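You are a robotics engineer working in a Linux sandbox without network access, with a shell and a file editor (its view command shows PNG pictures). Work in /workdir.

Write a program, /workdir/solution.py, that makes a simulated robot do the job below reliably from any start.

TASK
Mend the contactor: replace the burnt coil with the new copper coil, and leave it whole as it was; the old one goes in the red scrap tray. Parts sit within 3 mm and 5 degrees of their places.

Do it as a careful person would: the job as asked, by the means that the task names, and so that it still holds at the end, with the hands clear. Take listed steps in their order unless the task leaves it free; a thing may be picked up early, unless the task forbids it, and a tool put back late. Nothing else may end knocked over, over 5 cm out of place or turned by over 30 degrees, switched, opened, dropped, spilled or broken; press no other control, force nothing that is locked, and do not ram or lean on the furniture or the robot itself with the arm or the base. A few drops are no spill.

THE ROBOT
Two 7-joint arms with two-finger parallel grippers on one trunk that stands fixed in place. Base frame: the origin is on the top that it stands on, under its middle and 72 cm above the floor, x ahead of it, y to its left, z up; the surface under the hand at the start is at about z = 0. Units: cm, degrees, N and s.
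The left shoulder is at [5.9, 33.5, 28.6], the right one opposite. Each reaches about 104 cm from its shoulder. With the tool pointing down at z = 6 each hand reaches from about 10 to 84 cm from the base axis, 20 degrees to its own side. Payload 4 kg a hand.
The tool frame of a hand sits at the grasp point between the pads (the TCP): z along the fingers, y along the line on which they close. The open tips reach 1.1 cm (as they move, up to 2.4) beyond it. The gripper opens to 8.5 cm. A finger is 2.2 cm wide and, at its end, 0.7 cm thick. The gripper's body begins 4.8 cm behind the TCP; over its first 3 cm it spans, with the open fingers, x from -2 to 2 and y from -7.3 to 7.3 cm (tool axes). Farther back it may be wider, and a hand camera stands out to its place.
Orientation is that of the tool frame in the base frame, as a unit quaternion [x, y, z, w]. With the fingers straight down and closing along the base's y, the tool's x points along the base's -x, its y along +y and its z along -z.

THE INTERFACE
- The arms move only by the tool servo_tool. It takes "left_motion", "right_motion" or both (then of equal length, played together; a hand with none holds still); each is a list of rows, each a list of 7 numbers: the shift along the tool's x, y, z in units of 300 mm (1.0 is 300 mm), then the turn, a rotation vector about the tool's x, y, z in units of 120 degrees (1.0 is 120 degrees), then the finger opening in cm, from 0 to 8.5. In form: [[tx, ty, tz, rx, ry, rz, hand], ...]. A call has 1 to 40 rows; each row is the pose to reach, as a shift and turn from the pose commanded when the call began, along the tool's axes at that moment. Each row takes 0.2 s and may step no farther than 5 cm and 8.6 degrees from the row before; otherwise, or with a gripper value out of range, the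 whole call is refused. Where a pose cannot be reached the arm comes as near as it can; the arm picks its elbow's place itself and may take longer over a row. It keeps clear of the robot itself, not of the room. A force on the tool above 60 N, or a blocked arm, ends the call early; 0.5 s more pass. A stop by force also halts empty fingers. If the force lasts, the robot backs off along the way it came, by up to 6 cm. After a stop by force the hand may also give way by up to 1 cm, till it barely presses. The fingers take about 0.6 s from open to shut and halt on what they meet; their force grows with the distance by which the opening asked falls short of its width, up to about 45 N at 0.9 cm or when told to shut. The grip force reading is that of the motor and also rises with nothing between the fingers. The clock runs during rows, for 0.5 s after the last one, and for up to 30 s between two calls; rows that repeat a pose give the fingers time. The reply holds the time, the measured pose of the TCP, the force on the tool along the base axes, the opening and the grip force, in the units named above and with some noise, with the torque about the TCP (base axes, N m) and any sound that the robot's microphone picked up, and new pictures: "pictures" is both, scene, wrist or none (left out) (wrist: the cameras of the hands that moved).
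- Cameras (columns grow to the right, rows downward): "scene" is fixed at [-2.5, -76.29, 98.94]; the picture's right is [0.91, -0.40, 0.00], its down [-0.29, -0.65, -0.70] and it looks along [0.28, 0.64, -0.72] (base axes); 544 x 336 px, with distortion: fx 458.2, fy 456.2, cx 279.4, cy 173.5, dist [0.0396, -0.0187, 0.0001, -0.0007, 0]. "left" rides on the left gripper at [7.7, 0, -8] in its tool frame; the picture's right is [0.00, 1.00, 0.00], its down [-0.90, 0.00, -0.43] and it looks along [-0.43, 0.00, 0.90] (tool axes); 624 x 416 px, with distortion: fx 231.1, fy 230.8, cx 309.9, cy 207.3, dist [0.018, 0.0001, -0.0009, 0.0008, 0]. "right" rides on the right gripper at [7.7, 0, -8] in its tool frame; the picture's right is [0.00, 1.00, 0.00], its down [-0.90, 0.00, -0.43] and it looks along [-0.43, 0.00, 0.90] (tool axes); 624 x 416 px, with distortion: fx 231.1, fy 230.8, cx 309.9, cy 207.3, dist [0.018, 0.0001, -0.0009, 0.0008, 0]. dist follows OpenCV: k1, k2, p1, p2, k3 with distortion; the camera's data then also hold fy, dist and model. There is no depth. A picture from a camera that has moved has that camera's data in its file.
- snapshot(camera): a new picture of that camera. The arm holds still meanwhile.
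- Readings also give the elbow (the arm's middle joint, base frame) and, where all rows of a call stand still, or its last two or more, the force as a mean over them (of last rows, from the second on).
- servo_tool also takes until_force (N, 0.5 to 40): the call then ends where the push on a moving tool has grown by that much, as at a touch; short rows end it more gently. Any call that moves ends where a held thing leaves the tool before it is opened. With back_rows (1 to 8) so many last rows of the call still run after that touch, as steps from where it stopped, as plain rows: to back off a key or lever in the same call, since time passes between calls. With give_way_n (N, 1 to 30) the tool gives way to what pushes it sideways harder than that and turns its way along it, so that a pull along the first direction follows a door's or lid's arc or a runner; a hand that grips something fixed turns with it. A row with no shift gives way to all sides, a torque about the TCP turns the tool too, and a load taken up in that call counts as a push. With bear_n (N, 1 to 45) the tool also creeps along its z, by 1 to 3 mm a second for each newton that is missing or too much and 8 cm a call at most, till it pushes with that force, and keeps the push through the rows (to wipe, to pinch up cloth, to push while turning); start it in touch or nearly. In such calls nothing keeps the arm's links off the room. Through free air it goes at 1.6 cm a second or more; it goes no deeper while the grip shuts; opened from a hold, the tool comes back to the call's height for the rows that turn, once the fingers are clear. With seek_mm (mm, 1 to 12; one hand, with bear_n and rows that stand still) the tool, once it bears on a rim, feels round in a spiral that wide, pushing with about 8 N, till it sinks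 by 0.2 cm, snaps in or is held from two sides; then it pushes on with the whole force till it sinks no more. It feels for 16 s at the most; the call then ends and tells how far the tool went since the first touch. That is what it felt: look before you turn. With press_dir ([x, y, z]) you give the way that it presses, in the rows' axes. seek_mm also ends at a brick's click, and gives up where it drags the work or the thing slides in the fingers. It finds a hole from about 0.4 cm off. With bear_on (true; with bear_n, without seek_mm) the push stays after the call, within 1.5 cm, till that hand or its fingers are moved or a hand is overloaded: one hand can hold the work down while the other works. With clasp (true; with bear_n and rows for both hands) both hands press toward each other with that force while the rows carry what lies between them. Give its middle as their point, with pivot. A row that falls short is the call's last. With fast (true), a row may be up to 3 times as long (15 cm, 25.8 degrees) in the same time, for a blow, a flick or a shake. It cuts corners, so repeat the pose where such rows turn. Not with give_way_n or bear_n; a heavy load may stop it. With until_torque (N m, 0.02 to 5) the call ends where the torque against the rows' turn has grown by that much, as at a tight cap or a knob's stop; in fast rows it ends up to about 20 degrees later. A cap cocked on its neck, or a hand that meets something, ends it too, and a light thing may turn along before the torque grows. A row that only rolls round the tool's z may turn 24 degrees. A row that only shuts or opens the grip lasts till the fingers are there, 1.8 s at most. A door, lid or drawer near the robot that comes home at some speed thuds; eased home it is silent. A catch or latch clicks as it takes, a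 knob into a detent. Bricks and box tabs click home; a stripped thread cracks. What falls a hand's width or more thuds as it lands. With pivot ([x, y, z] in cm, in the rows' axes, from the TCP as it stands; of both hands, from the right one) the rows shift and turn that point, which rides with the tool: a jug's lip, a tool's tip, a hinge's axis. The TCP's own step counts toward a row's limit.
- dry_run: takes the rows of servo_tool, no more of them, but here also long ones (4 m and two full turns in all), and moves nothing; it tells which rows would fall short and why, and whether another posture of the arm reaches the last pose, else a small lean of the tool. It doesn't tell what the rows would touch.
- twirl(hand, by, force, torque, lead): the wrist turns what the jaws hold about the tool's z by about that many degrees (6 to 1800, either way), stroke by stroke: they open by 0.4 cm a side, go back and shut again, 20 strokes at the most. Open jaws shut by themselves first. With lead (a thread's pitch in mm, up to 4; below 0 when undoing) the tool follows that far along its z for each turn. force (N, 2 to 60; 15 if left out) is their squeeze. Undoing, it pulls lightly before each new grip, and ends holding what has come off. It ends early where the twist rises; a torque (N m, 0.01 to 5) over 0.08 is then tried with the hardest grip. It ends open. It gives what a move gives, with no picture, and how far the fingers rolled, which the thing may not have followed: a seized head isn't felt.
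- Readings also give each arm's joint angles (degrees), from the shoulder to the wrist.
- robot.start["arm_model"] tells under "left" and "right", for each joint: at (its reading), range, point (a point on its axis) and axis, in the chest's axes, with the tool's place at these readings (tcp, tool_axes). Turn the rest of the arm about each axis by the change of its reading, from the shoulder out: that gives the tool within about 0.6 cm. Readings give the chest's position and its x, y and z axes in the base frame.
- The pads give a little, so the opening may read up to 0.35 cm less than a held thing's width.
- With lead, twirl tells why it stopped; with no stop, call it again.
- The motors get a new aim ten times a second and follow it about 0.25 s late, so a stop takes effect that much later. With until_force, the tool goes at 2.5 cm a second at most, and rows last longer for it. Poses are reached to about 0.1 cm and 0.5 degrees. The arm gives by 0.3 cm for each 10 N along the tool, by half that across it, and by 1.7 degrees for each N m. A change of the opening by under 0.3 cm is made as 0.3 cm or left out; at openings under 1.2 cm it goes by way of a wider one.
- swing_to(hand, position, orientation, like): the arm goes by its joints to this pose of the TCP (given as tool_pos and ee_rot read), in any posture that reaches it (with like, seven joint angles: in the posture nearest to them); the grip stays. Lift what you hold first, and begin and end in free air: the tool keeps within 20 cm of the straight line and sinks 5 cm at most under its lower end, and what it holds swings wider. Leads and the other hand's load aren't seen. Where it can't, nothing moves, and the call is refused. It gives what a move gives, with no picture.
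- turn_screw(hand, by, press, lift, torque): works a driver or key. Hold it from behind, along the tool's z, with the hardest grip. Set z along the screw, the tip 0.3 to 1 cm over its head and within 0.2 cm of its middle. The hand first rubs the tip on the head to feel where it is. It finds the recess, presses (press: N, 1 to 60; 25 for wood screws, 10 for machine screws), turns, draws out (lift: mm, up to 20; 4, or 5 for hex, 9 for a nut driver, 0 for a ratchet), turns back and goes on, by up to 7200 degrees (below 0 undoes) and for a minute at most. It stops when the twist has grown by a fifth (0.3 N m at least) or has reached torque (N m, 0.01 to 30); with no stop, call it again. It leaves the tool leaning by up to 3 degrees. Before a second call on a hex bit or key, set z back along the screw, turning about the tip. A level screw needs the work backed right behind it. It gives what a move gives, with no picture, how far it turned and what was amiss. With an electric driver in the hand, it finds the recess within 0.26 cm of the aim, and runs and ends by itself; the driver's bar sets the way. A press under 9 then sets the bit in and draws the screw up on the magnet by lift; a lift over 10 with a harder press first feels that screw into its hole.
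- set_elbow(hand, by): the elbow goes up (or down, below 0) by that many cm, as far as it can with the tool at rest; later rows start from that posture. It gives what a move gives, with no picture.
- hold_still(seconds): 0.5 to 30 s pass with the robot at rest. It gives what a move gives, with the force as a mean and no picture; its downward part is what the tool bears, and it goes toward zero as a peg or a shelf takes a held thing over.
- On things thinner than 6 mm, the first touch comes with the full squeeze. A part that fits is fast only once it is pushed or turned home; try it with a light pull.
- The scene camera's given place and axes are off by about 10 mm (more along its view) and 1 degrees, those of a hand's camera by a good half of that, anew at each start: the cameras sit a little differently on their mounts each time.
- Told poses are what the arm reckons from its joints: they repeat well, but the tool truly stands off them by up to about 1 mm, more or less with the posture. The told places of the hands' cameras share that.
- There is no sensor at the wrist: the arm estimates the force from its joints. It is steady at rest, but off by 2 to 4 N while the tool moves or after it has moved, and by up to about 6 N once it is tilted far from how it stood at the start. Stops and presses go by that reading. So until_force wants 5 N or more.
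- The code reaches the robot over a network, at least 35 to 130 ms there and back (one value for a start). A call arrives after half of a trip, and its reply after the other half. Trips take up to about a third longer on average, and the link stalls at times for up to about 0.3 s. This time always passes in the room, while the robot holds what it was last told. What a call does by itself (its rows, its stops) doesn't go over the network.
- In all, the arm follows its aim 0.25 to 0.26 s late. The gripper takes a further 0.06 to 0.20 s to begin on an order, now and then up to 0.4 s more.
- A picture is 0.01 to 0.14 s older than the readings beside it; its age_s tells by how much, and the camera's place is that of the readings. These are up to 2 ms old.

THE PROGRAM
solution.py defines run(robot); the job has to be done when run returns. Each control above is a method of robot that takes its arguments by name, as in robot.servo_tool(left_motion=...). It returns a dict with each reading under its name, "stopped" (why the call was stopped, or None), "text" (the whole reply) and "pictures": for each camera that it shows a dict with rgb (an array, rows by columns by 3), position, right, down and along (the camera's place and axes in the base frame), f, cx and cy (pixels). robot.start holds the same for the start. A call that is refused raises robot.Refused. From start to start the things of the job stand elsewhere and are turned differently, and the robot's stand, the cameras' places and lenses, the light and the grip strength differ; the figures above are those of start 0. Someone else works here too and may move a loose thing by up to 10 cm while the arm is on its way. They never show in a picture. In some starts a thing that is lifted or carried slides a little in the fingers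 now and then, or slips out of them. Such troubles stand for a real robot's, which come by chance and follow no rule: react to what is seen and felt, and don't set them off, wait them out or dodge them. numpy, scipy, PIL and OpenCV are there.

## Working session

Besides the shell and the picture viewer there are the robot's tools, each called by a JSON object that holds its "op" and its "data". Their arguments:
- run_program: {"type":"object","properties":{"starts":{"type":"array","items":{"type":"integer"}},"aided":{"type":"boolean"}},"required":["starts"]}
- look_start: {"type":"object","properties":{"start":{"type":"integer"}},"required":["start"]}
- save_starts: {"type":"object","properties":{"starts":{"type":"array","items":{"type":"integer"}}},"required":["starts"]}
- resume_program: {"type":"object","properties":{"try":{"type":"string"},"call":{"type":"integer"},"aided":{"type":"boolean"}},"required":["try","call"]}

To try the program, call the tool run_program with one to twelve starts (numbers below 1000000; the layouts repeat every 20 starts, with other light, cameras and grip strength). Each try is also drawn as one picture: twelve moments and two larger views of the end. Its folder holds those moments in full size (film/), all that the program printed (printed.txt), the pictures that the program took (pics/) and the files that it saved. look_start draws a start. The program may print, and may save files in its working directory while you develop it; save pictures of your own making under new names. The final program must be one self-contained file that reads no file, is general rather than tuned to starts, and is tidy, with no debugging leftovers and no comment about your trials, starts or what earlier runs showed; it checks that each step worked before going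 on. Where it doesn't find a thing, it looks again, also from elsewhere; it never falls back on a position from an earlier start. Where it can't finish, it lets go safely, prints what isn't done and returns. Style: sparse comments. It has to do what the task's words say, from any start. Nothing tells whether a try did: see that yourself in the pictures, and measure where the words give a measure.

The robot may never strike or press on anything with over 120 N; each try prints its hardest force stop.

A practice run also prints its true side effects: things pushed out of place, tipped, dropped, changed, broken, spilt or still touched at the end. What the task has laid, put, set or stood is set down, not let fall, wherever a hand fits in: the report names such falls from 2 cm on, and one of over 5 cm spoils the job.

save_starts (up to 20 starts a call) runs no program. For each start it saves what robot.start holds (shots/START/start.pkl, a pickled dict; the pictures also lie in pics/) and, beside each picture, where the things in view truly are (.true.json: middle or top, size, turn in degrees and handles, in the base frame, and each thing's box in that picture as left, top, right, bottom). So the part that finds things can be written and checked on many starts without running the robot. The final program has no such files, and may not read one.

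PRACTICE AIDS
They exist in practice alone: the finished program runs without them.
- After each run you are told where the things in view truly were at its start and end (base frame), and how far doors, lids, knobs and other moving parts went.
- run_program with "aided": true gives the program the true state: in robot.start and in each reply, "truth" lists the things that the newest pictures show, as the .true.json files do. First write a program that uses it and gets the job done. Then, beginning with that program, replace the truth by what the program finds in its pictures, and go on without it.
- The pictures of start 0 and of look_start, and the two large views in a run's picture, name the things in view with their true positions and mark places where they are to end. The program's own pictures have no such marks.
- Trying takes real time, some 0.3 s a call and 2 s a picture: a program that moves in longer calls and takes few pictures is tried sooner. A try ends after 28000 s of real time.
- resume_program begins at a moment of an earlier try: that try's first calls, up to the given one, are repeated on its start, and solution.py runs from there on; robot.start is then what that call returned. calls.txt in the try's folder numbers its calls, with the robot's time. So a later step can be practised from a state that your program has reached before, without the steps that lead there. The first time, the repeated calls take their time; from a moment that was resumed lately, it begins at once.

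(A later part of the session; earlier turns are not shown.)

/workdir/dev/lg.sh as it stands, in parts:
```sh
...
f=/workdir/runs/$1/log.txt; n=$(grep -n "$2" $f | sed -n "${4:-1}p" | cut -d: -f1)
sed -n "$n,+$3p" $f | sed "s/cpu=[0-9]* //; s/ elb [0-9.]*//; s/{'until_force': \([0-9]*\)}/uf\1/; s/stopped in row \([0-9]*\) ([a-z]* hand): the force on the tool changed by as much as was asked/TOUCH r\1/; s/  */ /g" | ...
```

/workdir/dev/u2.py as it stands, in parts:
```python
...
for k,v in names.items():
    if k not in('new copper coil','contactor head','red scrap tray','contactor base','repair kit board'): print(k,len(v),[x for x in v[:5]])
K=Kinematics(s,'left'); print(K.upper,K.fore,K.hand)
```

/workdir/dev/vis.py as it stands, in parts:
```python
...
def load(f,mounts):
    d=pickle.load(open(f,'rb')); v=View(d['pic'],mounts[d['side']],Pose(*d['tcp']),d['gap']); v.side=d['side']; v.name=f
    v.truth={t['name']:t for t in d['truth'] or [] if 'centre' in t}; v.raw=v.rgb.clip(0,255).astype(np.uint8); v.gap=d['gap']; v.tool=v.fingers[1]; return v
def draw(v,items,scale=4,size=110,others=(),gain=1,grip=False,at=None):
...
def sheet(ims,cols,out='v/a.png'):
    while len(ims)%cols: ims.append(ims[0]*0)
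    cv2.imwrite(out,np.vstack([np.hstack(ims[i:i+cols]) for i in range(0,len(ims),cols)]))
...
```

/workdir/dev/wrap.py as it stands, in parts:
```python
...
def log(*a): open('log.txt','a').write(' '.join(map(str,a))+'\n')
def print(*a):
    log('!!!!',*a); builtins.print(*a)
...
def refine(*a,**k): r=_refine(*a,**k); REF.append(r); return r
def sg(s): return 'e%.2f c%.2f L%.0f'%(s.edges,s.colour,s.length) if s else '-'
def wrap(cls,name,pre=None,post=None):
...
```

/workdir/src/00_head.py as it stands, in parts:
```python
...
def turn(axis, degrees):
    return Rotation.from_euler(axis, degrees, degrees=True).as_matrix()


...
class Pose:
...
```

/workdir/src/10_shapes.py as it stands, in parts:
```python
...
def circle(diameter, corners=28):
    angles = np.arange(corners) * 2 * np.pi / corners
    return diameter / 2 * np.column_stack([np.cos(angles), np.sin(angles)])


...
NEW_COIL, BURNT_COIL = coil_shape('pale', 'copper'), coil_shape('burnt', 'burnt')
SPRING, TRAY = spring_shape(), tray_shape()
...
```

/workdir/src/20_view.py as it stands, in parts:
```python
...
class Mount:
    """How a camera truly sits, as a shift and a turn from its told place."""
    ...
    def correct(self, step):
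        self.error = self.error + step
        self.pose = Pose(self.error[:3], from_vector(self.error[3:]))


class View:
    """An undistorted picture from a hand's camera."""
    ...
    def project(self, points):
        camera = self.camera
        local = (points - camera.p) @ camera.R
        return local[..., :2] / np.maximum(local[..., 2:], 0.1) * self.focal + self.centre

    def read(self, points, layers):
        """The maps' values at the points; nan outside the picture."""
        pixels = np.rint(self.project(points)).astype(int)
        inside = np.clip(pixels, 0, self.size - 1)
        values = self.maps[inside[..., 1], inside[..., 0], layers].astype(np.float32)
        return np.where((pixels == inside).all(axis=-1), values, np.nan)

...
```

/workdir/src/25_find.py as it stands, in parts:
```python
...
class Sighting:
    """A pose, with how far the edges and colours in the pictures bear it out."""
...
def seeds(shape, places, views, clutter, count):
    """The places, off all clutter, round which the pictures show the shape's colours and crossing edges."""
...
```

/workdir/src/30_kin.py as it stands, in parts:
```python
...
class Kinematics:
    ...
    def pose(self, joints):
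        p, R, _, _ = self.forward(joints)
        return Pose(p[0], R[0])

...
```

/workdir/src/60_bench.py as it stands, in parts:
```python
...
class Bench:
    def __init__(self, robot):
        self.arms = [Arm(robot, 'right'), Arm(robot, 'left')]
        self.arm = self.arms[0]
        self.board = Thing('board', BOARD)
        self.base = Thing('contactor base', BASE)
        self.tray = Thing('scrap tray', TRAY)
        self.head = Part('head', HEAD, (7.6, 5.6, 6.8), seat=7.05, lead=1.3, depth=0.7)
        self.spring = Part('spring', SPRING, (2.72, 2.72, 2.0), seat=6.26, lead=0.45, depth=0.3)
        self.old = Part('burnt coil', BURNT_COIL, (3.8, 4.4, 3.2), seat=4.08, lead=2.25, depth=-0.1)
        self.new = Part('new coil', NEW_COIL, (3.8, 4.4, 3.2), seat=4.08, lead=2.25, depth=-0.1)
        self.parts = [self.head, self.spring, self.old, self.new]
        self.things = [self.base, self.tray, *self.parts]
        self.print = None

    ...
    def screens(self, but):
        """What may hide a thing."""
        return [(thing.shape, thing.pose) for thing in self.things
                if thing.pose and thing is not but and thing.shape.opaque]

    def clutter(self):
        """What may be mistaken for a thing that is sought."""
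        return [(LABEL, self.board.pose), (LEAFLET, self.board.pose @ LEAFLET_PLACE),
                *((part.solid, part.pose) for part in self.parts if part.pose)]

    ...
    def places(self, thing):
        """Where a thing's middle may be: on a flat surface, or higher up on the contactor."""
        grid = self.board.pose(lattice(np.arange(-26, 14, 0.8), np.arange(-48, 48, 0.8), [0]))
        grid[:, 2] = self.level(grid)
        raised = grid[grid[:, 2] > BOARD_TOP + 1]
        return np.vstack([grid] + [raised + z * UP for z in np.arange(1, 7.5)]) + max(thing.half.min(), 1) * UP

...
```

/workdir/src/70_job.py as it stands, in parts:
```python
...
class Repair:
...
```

```bash
cd /workdir && grep -E "^==|!!!!|spring|LOOK" runs/018_start104/log.txt | awk '/== TAKE spring seat/{f=1} f' | sed 's/  */ /g' | cut -c1-190 | head -64
```

```text
== TAKE spring seat
 LOOK 31 left
 confirm spring True e0.82 c0.78 L206 [37.84 17.12 1.9 ] ypr [-0. -0. 0.] d [-0.06 0.12 -0. ]
 LOOK 32 left
 confirm spring True e0.74 c0.50 L299 [37.8 17.15 1.9 ] ypr [-0. -0. 0.] d [-0.1 0.15 -0. ]
 TRUTH return spring [37.9, 17.2, 1.9] -90.0 0
 TRUTH return spring [37.8, 17.1, 2.6] -90.0 0
== PUT spring seat
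 TRUTH return spring [37.8, 17.1, 11.2] -90.0 0
 LOOK 33 left
 load spring e0.55 c0.39 L297 slid e0.69 c0.53 L271 ok False askew True in hand [-1.06 0.01 3.21] [ -0. -14.55 -0. ] [38.85 17.15 10.12] ypr [ 0. -14.5 -0. ] d [ 1.05 0.05 -1.08]
== PUT spring aside
 LOOK 34 left
 load spring e0.67 c0.53 L272 slid e0.69 c0.56 L248 ok True askew True in hand [-1.04 0.01 3.22] [ -0. -14.55 -0. ] [38.83 17.15 10.11] ypr [ 0. -14.5 -0. ] d [ 1.03 0.05 -1.09]
 TRUTH return spring [29.0, 17.1, 6.7] -90.0 14
 TRUTH return spring [29.1, 17.1, 6.7] -90.0 14
 LOOK 35 left
 load spring e0.70 c0.63 L271 slid e0.65 c0.71 L247 ok True askew True in hand [-1.03 0.02 3.23] [ -0. -14.55 -0. ] [29.72 17.08 5.37] ypr [ 0.1 -0.1 0.1] d [ 0.62 -0.02 -1.33]
 TRUTH return spring [29.1, 17.1, 4.0] -90.0 14
 TRUTH return spring [29.2, 17.0, 2.2] -90.0 11
 TRUTH return spring [29.0, 17.0, 1.9] -90.0 0
 LOOK 36 left
 inspect spring e0.40 c0.31 L201 [29.37 17.09 2.07] [ 0.3 0.7 -0.8]
!!!! Setback: the spring did not stay as it was put.
== REVIEW
 LOOK 37 left
== FIND spring
 LOOK 38 left
 LOOK 39 left
 identify spring [24.77 5.9 3.54] e0.56 c0.61 L327 [24.78 4.93 3.9 ] [-126.8 -90. 125.8]
 identify spring [25.58 7.5 5.54] e0.37 c0.64 L308 [24.89 6.5 3.9 ] [ 76.8 -90. 96.4]
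 identify spring [25.58 7.5 10.54] e0.37 c0.64 L308 [24.89 6.5 3.9 ] [ 76.8 -90. 96.4]
 identify spring [25.57 5.9 7.54] e0.43 c0.62 L280 [25.11 4.85 3.9 ] [ 76.3 -90. 88.9]
 identify spring [28.76 4.28 4.54] e0.00 c0.00 L0 [30.26 4.28 3.9 ] [-45. -90. 90.]
 identify spring [23.96 4.3 1.9 ] e0.43 c0.66 L127 [24.99 4.51 2.26] [-97.4 -90. 86.6]
 LOOK 40 left
 LOOK 41 left
 LOOK 42 left
 identify spring [24.77 5.1 3.54] e0.65 c0.44 L342 [24.76 4.64 2.63] [13.3 80.4 13.6]
 found spring [24.76 4.64 2.63] ypr [-0.5 80.7 0. ] d [ -4.24 -12.36 0.73]
 LOOK 43 left
 LOOK 44 left
 LOOK 45 left
 LOOK 46 left
== TAKE spring seat
 LOOK 47 left
 confirm spring True e0.57 c0.29 L138 [24.79 4.66 2.63] ypr [-0.5 81.2 0. ] d [ -4.21 -12.34 0.73]
 LOOK 48 left
 confirm spring False e0.35 c0.22 L202 [24.79 4.66 2.63] ypr [-0.5 81.2 0. ] d [ -4.21 -12.34 0.73]
!!!! Setback: the spring is not where it was.
== REVIEW
 LOOK 49 left
== FIND spring
 LOOK 50 left
 LOOK 51 left
 identify spring [28.82 17.08 1.9 ] e0.84 c0.72 L265 [29.1 17.14 1.9 ] [ 5. 0. -0.]
 identify spring [24.77 5.1 3.54] e0.48 c0.41 L242 [24.95 4.1 3.9 ] [ 69.4 -90. 92.3]
 identify spring [24.74 -1.3 3.54] e0.33 c0.46 L284 [25.04 -1.35 3.9 ] [ 22.5 -90. 67.7]
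 identify spring [24.76 3.5 5.54] e0.49 c0.41 L242 [24.95 4.09 3.9 ] [ 71.1 -90. 90.3]
 identify spring [27.2 12.29 8.54] e0.24 c0.20 L254 [27.27 13.64 3.9 ] [ 81.4 -90. 91.3]
 identify spring [26.35 1.89 4.54] e0.41 c0.44 L250 [24.82 3.64 3.9 ] [ 94.8 -90. 73.5]
 LOOK 52 left
 LOOK 53 left
 LOOK 54 left
```

```bash
cd /workdir && sed -n 1,40p dev/vis.py; sed -n 1,30p dev/s2.py
```

```text
import sys,pickle,glob,os,time
exec(''.join(open('/workdir/src/'+f).read() for f in sorted(os.listdir('/workdir/src')) if f<'65'))
np.set_printoptions(suppress=True,precision=3,linewidth=200)
def load(f,mounts):
    d=pickle.load(open(f,'rb')); v=View(d['pic'],mounts[d['side']],Pose(*d['tcp']),d['gap']); v.side=d['side']; v.name=f
    v.truth={t['name']:t for t in d['truth'] or [] if 'centre' in t}; v.raw=v.rgb.clip(0,255).astype(np.uint8); v.gap=d['gap']; v.tool=v.fingers[1]; return v
def draw(v,items,scale=4,size=110,others=(),gain=1,grip=False,at=None):
    c=v.project(items[0][1].p if at is None else at).round().astype(int); x0,y0=c-size//2
    M=np.array([[scale,0,-x0*scale],[0,scale,-y0*scale]],float)
    im=cv2.warpAffine(np.ascontiguousarray(v.raw[:,:,::-1]),M,(size*scale,size*scale),flags=cv2.INTER_CUBIC)
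    if gain!=1: im=(255*(im/255.)**(1/gain)).astype(np.uint8)
    for sh,P in items:
        idx,n,t,w,_=v.match(sh,P,[*others,*[i for i in items if i[0] is not sh]],3)
        px=v.project(P(sh.edges[idx,0]))
        for p,q,ww in zip(px,t,w):
            a=((p-[x0,y0])*scale).round().astype(int); ok=np.linalg.norm(p-q)<0.8 and ww>0.3
            cv2.circle(im,tuple(map(int,a)),1,(0,255,0) if ok else (0,0,255),-1)
    if grip:
        for lo,hi in gripper(v.gap).boxes:
            cs=np.array(list(itertools.product(*zip(lo,hi)))); px=(v.project(v.tool(cs))-[x0,y0])*scale
            for i,j in itertools.combinations(range(8),2):
                if bin(i^j).count('1')==1: cv2.line(im,tuple(map(int,px[i])),tuple(map(int,px[j])),(255,255,0),1)
    cv2.putText(im,v.name[-28:-4],(3,14),0,0.45,(0,255,255),1)
    return im
def sheet(ims,cols,out='v/a.png'):
    while len(ims)%cols: ims.append(ims[0]*0)
    cv2.imwrite(out,np.vstack([np.hstack(ims[i:i+cols]) for i in range(0,len(ims),cols)]))
def adjust(build,d,free,groups,reaches,mounts_free=True):
    """groups: dicts with pose, views, spread, others"""
    for reach in reaches:
        S=build(d); D=[(build({**d,k:d[k]+1e-5}).edges[:,0]-S.edges[:,0])/1e-5 for k in free]
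        ms=[]
        for g in groups:
            for v in g['views']:
                if not any(v.mount is m for m in ms): ms.append(v.mount)
        n=len(free)+6*len(groups)+6*len(ms); H=np.zeros((n,n)); b=np.zeros(n); tot=[]
        for gi,g in enumerate(groups):
            P=g['pose']; a=len(free)+6*gi; A=g.get('axes',np.eye(3))
            for v in g['views']:
                idx,nr,t,w,_=v.match(S,P,g.get('others',()),reach)
import sys; sys.path.insert(0,'dev')
from s1 import *
def test(b,t,views,tag):
    if not any(v.shows(t.pose.p[None],b.screens(t))[0] for v in views): return
    P=t.pose; t.pose=None; t0=time.time()
    S=b.suspects(t,b.places(t),views,6); t.pose=P
    d=[np.linalg.norm((p-P.p)[:2]) for p,s in S]; k=[i for i,x in enumerate(d) if x<(4.5 if t in(b.tray,b.head) else 2.5)]
    wrong=[s for i,(p,s) in enumerate(S) if np.linalg.norm((s.pose.p-P.p)[:2])>3]
    w=max(wrong,key=lambda s:s.edges) if wrong else None
    print(tag[5:-4],t.name,'rank',k[0] if k else 'MISS','of',len(S),*(['d%.1f e%.2f c%.2f err %.2f'%(d[k[0]],S[k[0]][1].edges,S[k[0]][1].colour,np.linalg.norm((S[k[0]][1].pose.p-P.p)[:2]))] if k else []),'| wrong','e%.2f c%.2f %s %s'%(w.edges,w.colour,(w.pose.p-b.base.pose.p).round(0),'SURE' if b.believable(t,w,views) else '') if w else '','%.0fs'%(time.time()-t0),flush=True)
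for run in RUNS[int(sys.argv[1])::2]:
    cal=[]
    for b,v in states(run):
        if 'cal' in v.name:
            cal.append(v)
            if len(cal)==8: test(b,b.new,cal[::2],v.name); test(b,b.tray,cal[::2],v.name)
        if 'burnt_over' in v.name: test(b,b.spring,[v],v.name); test(b,b.head,[v],v.name)
        if 'spring2_over' in v.name: test(b,b.spring,[v],v.name)
        if 'burnt_left' in v.name: test(b,b.old,[v],v.name)
```

```bash
cd /workdir && cat > dev/h.py <<'EOF'
import sys,pickle,glob,os,time,json,warnings
warnings.simplefilter('ignore')
exec(''.join(open('/workdir/src/'+f).read() for f in sorted(os.listdir('/workdir/src'))))
exec(''.join(open('/workdir/dev/vis.py').readlines()[6:27]))
np.set_printoptions(suppress=True,precision=2,linewidth=200)
NAMES={'head':'contactor head','spring':'return spring','burnt coil':'burnt coil','new coil':'new copper coil','contactor base':'contactor base','scrap tray':'red scrap tray'}
class Rb: pass
def ypr(R): return Rotation.from_matrix(R).as_euler('ZYX',degrees=True).round(0)
def sg(s): return 'e%.2f c%.2f L%.0f'%(s.edges,s.colour,s.length) if s else '-'
def view(run,n):
    f='/workdir/runs/%s/%03d.pkl'%(run,n); d=pickle.load(open(f,'rb')); m=Mount(); m.correct(d['mount'])
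    v=View(d['pic'],m,Pose(*d['tcp']),d['gap']); v.name=f; v.d=d; v.gap=d['gap']; v.tool=v.fingers[1]; v.raw=v.rgb.clip(0,255).astype(np.uint8)
    v.truth={t['name']:t for t in d['truth'] or [] if 'centre' in t}; return v
_rb=Rb(); _rb.start=pickle.load(open('/workdir/shots/0/start.pkl','rb'))
def state(v):
    J=Repair(_rb); b=J.bench
    for t in b.things+[b.board]:
        if t.name in v.d['known']: t.pose=Pose(*v.d['known'][t.name])
    return J,b
def full(v,marks=(),gain=1):
    im=np.ascontiguousarray(v.raw[:,:,::-1])
    if gain!=1: im=(255*(im/255.)**(1/gain)).astype(np.uint8)
    for k,p in enumerate(marks): q=tuple(map(int,v.project(np.array(p,float)))); cv2.circle(im,q,9,(0,255,255),1); cv2.putText(im,str(k),(q[0]+9,q[1]),0,.4,(0,255,255),1)
    cv2.putText(im,v.name[14:-4],(3,14),0,0.45,(0,255,255),1); return im
EOF
cat > /tmp/a.py <<'EOF'
exec(open('/workdir/dev/h.py').read())
V=[view('018_start104',n) for n in (33,36,38,39,41,42)]
J,b=state(V[2]); S=seeds(SPRING,b.places(b.spring),V[2:4],b.clutter(),12); print(np.array(S))
sheet([full(v,S if k in(2,3) else [[24.76,4.64,2.63]] if k>3 else ()) for k,v in enumerate(V)],3)
EOF
python /tmp/a.py
```

```text
[[24.77  5.9   3.54]
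 [25.58  7.5   5.54]
 [25.58  7.5  10.54]
 [25.57  5.9   7.54]
 [28.76  4.28  4.54]
 [23.96  4.3   1.9 ]
 [27.17  5.09  9.54]
 [28.82 17.08  1.9 ]
 [27.16  4.29  6.54]
 [27.18  7.49  8.54]
 [24.76  4.3   5.54]
 [25.58  9.1   7.54]]
```

View /workdir/v/a.png

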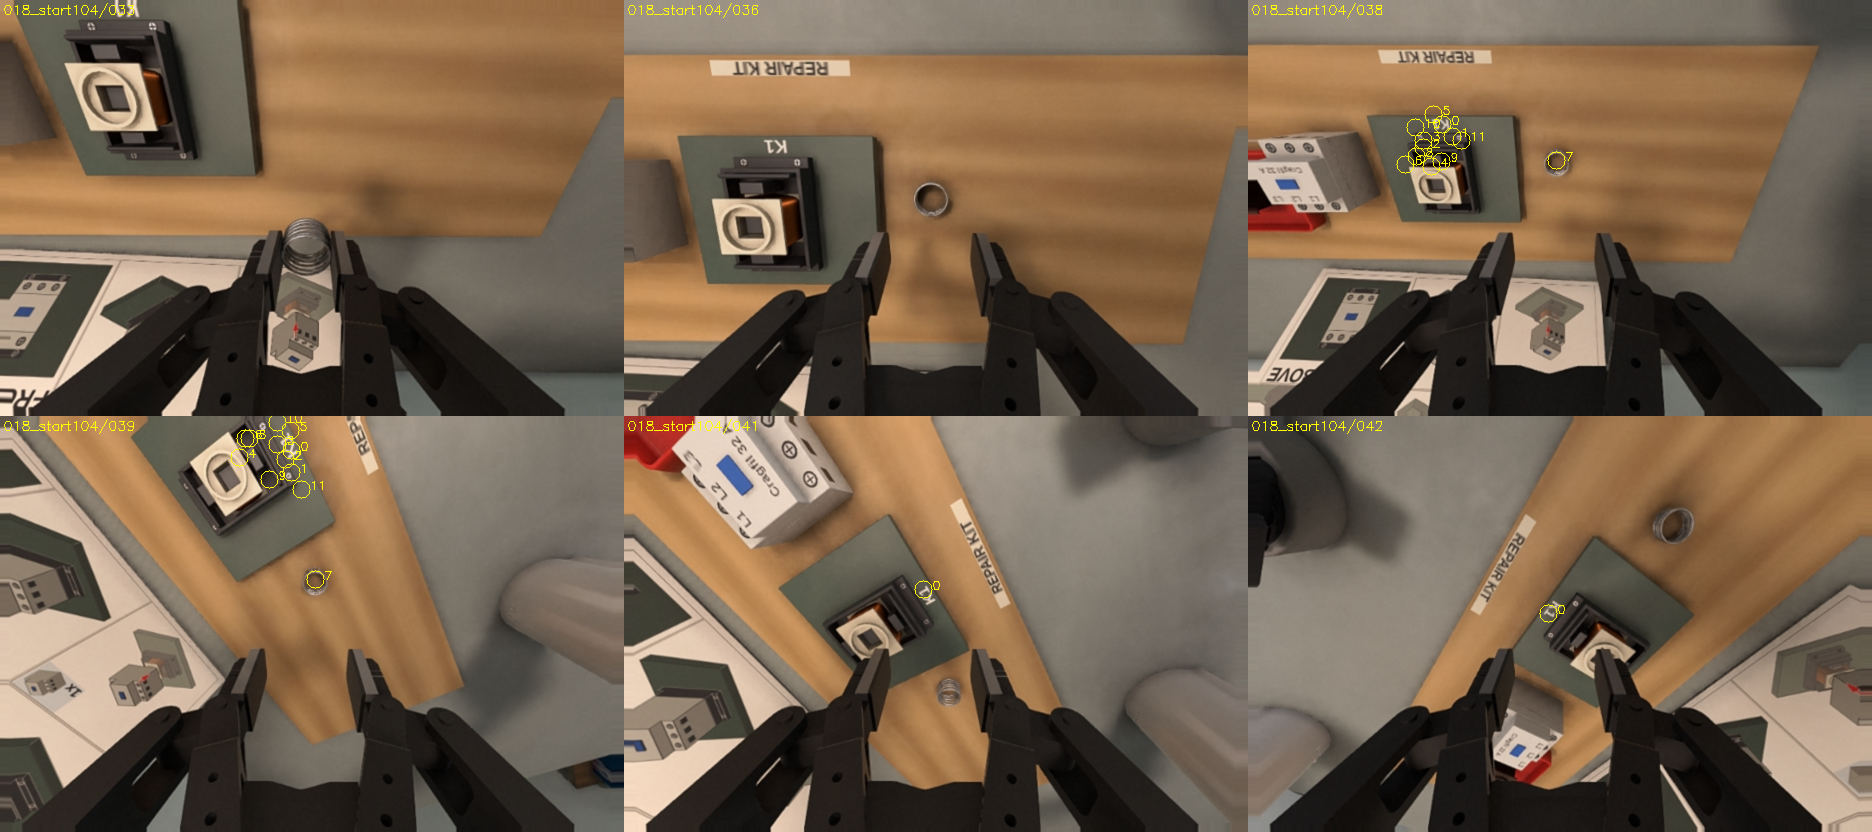

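```bash
cd /workdir && n=$(grep -n '== FIND new' runs/018_start113/log.txt | sed -n 3p | cut -d: -f1); sed -n "$n,\$p" runs/018_start113/log.txt | grep -vE "swing|LOOK|identify|TRUTH (cont|ret|bur|red)" | sed "s/cpu=[0-9]* //; s/ elb [0-9.]*//; s/{'until_force': \([0-9]*\)}/uf\1/; s/stopped in row \([0-9]*\) ([a-z]* hand): the force on the tool changed by as much as was asked.*/TOUCH r\1/; s/err \[[^]]*\]//; s/  */ /g" | grep -E "^==|hold|TRUTH|inspect|load|found|TOUCH|!!!!" | cut -c1-170 | awk '/TRUTH/{t=$0;next} {if(t)print t; t=""; print}' | head -48
```

```text
== FIND new coil
 found new coil [31.18 15.1 2.8 ] ypr [ 13.9 -90. 0. ] d [-0.42 -0.3 0. ]
== TAKE new coil seat
 hold left 4.4 False 6.2 [13.9 0. 0. ]
 TRUTH new copper coil [31.7, 15.3, 5.3] 105.0 90
== PUT new coil seat
 TRUTH new copper coil [31.7, 15.3, 13.3] 105.0 90
 load new coil e0.48 c0.81 L1056 slid e0.56 c0.82 L1068 ok True askew False in hand [-0.11 -0.08 1.58] [ 0. 0. -0.01] [31.32 15.06 13.26] ypr [ 140.2 -89.8 -126.5] d [-0.
 TRUTH new copper coil [33.2, -13.0, 13.2] 91.0 93
 load new coil e0.46 c0.64 L1044 slid e0.54 c0.71 L1058 ok True askew False in hand [-0.18 -0.1 1.65] [ 0. 0.02 -0.01] [ 32.89 -13.19 13.14] ypr [ 129.2 -89.8 -128.9] d [
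 TRUTH new copper coil [33.2, -12.9, 3.5] 91.0 93
t=461 l servo uf6 p [ 32.65 -12.91 4.49] ypr [ 0.3 -0.1 -0.1] F [0.8, 1.0, 0.5] gap 4.4 ["TOUCH r6
 TRUTH new copper coil [33.1, -12.9, 2.8] 90.0 90
 inspect new coil e0.51 c0.85 L591 [ 32.94 -12.97 2.44] [-167.1 -86.7 167.9]
== TAKE new coil seat
 hold left 4.4 False 6.2 [0.6 0. 0. ]
 TRUTH new copper coil [33.2, -13.0, 5.4] 92.0 90
== PUT new coil seat
 TRUTH new copper coil [33.1, -12.9, 6.2] 92.0 90
 load new coil e0.37 c0.72 L1028 slid e0.54 c0.69 L1054 ok True askew False in hand [-0.09 -0.14 1.49] [ 0.35 0.31 -0.99] [ 32.72 -13.16 6.21] ypr [ 61.2 -89.6 -59.9] d [
 TRUTH new copper coil [33.3, -13.0, 6.3] 92.0 90
 load new coil e0.55 c0.67 L1055 slid e0.56 c0.67 L1056 ok True askew False in hand [-0.07 -0.14 1.49] [ 0.35 0.31 -1. ] [ 32.82 -13.18 6.28] ypr [ 61.3 -89.6 -60. ] d [-
 TRUTH new copper coil [33.3, -12.8, 3.5] 91.0 90
t=490 l servo uf6 p [ 32.76 -12.94 4.33] ypr [-0.7 -0.5 0.3] F [-0.2, -0.3, 2.1] gap 4.4 ["TOUCH r6
 TRUTH new copper coil [33.3, -12.9, 2.8] 91.0 90
 inspect new coil e0.65 c0.81 L629 [ 32.81 -13.1 2.81] [-28.4 -89.7 29.2]
== TAKE new coil seat
 hold left 4.4 False 6.2 [0.7 0. 0. ]
 TRUTH new copper coil [33.3, -13.0, 5.3] 92.0 90
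== PUT new coil seat
 TRUTH new copper coil [33.3, -13.0, 6.2] 92.0 90
 load new coil e0.42 c0.68 L1100 slid e0.58 c0.69 L1061 ok True askew False in hand [-0.09 -0.11 1.59] [ 0.3 0.46 -0.92] [ 32.88 -13.18 6.22] ypr [ 34.7 -89.4 -33.1] d [-
 load new coil e0.57 c0.71 L1062 slid e0.57 c0.70 L1063 ok True askew False in hand [-0.1 -0.11 1.57] [ 0.31 0.46 -0.93] [ 32.88 -13.2 6.22] ypr [ 34.5 -89.4 -33.4] d [-0
 TRUTH new copper coil [33.2, -12.9, 3.5] 90.0 93
t=518 l servo uf6 p [ 32.72 -12.88 4.52] ypr [-0.8 -0.5 0.5] F [0.0, 0.2, 1.9] gap 4.4 ["TOUCH r5
 TRUTH new copper coil [33.2, -12.8, 2.8] 90.0 90
 inspect new coil e0.63 c0.81 L621 [ 32.76 -13.01 2.75] [-11.9 -89.6 12. ]
== TAKE new coil seat
 hold left 4.4 False 6.2 [0.1 0. 0. ]
 TRUTH new copper coil [33.3, -13.0, 5.4] 91.0 91
== PUT new coil seat
 TRUTH new copper coil [33.3, -12.9, 6.2] 91.0 91
 load new coil e0.40 c0.69 L1058 slid e0.58 c0.67 L1070 ok True askew False in hand [-0.12 -0.13 1.53] [ 0.22 1.22 -0.44] [ 32.86 -13.11 6.24] ypr [ 11.8 -88.9 -11.2] d [
 TRUTH new copper coil [33.3, -13.0, 6.2] 91.0 91
 load new coil e0.57 c0.66 L1068 slid e0.57 c0.66 L1068 ok True askew False in hand [-0.12 -0.12 1.49] [ 0.22 1.22 -0.44] [ 32.92 -13.21 6.24] ypr [ 17.4 -88.8 -16.7] d [
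 TRUTH new copper coil [33.2, -12.8, 3.5] 91.0 90
t=547 l servo uf6 p [ 32.68 -12.96 4.36] ypr [-0.3 -1.1 0.3] F [0.0, 0.9, 2.0] gap 4.4 ["TOUCH r5
 TRUTH new copper coil [33.3, -12.9, 2.8] 91.0 90
```

```bash
cd /workdir && n=$(grep -n '== FIND new' runs/018_start113/log.txt | sed -n 3p | cut -d: -f1); sed -n "$n,+60p" runs/018_start113/log.txt | grep -E "LOOK|identify|found" | head -14 | cut -c1-150; cat > /tmp/a.py <<'EOF'
exec(open('/workdir/dev/h.py').read())
import re
L=open('runs/018_start113/log.txt').read().split('== FIND new')[3].split('found')[0]; N=[int(x) for x in re.findall(r'LOOK (\d+)',L)]
V=[view('018_start113',n) for n in N[-3:]]; J,b=state(V[0]); ims=[]
P0=Pose([31.18,15.1,2.8],Rotation.from_euler('ZYX',[13.9,-90,0],degrees=True).as_matrix())
for P in (P0,P0@Pose([0,0,-.42],turn('y',180))):
    s=refine(NEW_COIL,P,V,b.screens(b.new)); print(sg(s),s.merit,s.pose.p,[sg(Sighting(NEW_COIL,s.pose,[v],b.screens(b.new))) for v in V])
    ims+=[draw(v,[(NEW_COIL,s.pose)],4,100) for v in V]
sheet(ims,3)
EOF
python /tmp/a.py
```

```text
   LOOK 41 left
   LOOK 42 left
   identify new coil [31.72 15.95  2.5 ] e0.58 c0.86 L763 [31.16 15.12  2.8 ] [-48.4 -90.   61.9]
   identify new coil [ 3.65 34.25  1.6 ] e0.09 c0.94 L320 [ 2.18 33.24  2.2 ] [36.9 -0.  90. ]
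   identify new coil [ 5.26 31.86  1.6 ] e0.08 c0.84 L449 [ 3.92 30.81  2.2 ] [40.5 -0.  90. ]
   identify new coil [ 3.64 37.45  1.6 ] e0.09 c0.92 L313 [ 2.16 36.64  2.2 ] [56.2  0.  90. ]
   identify new coil [ 7.67 30.27  1.6 ] e0.20 c0.58 L544 [ 9.25 32.19  2.2 ] [30.1  0.  90. ]
   identify new coil [ 3.63 40.65  1.6 ] e0.24 c0.77 L435 [ 3.89 41.4   2.2 ] [30.2  0.  90. ]
   LOOK 43 left
   LOOK 44 left
   LOOK 45 left
   identify new coil [31.72 15.95  2.5 ] e0.58 c0.92 L1570 [31.18 15.1   2.8 ] [ -2.2 -90.   16.1]
   found new coil [31.18 15.1   2.8 ] ypr [ 13.9 -90.    0. ] d [-0.42 -0.3   0.  ]
   LOOK 46 left
e0.59 c0.92 L1570 541.5798001474711 [31.18 15.1   2.8 ] ['e0.61 c0.85 L494', 'e0.59 c0.92 L562', 'e0.55 c0.99 L514']
e0.74 c0.91 L1055 524.8185489811782 [31.58 15.19  2.8 ] ['e0.77 c0.85 L337', 'e0.70 c0.91 L375', 'e0.75 c0.99 L343']
```

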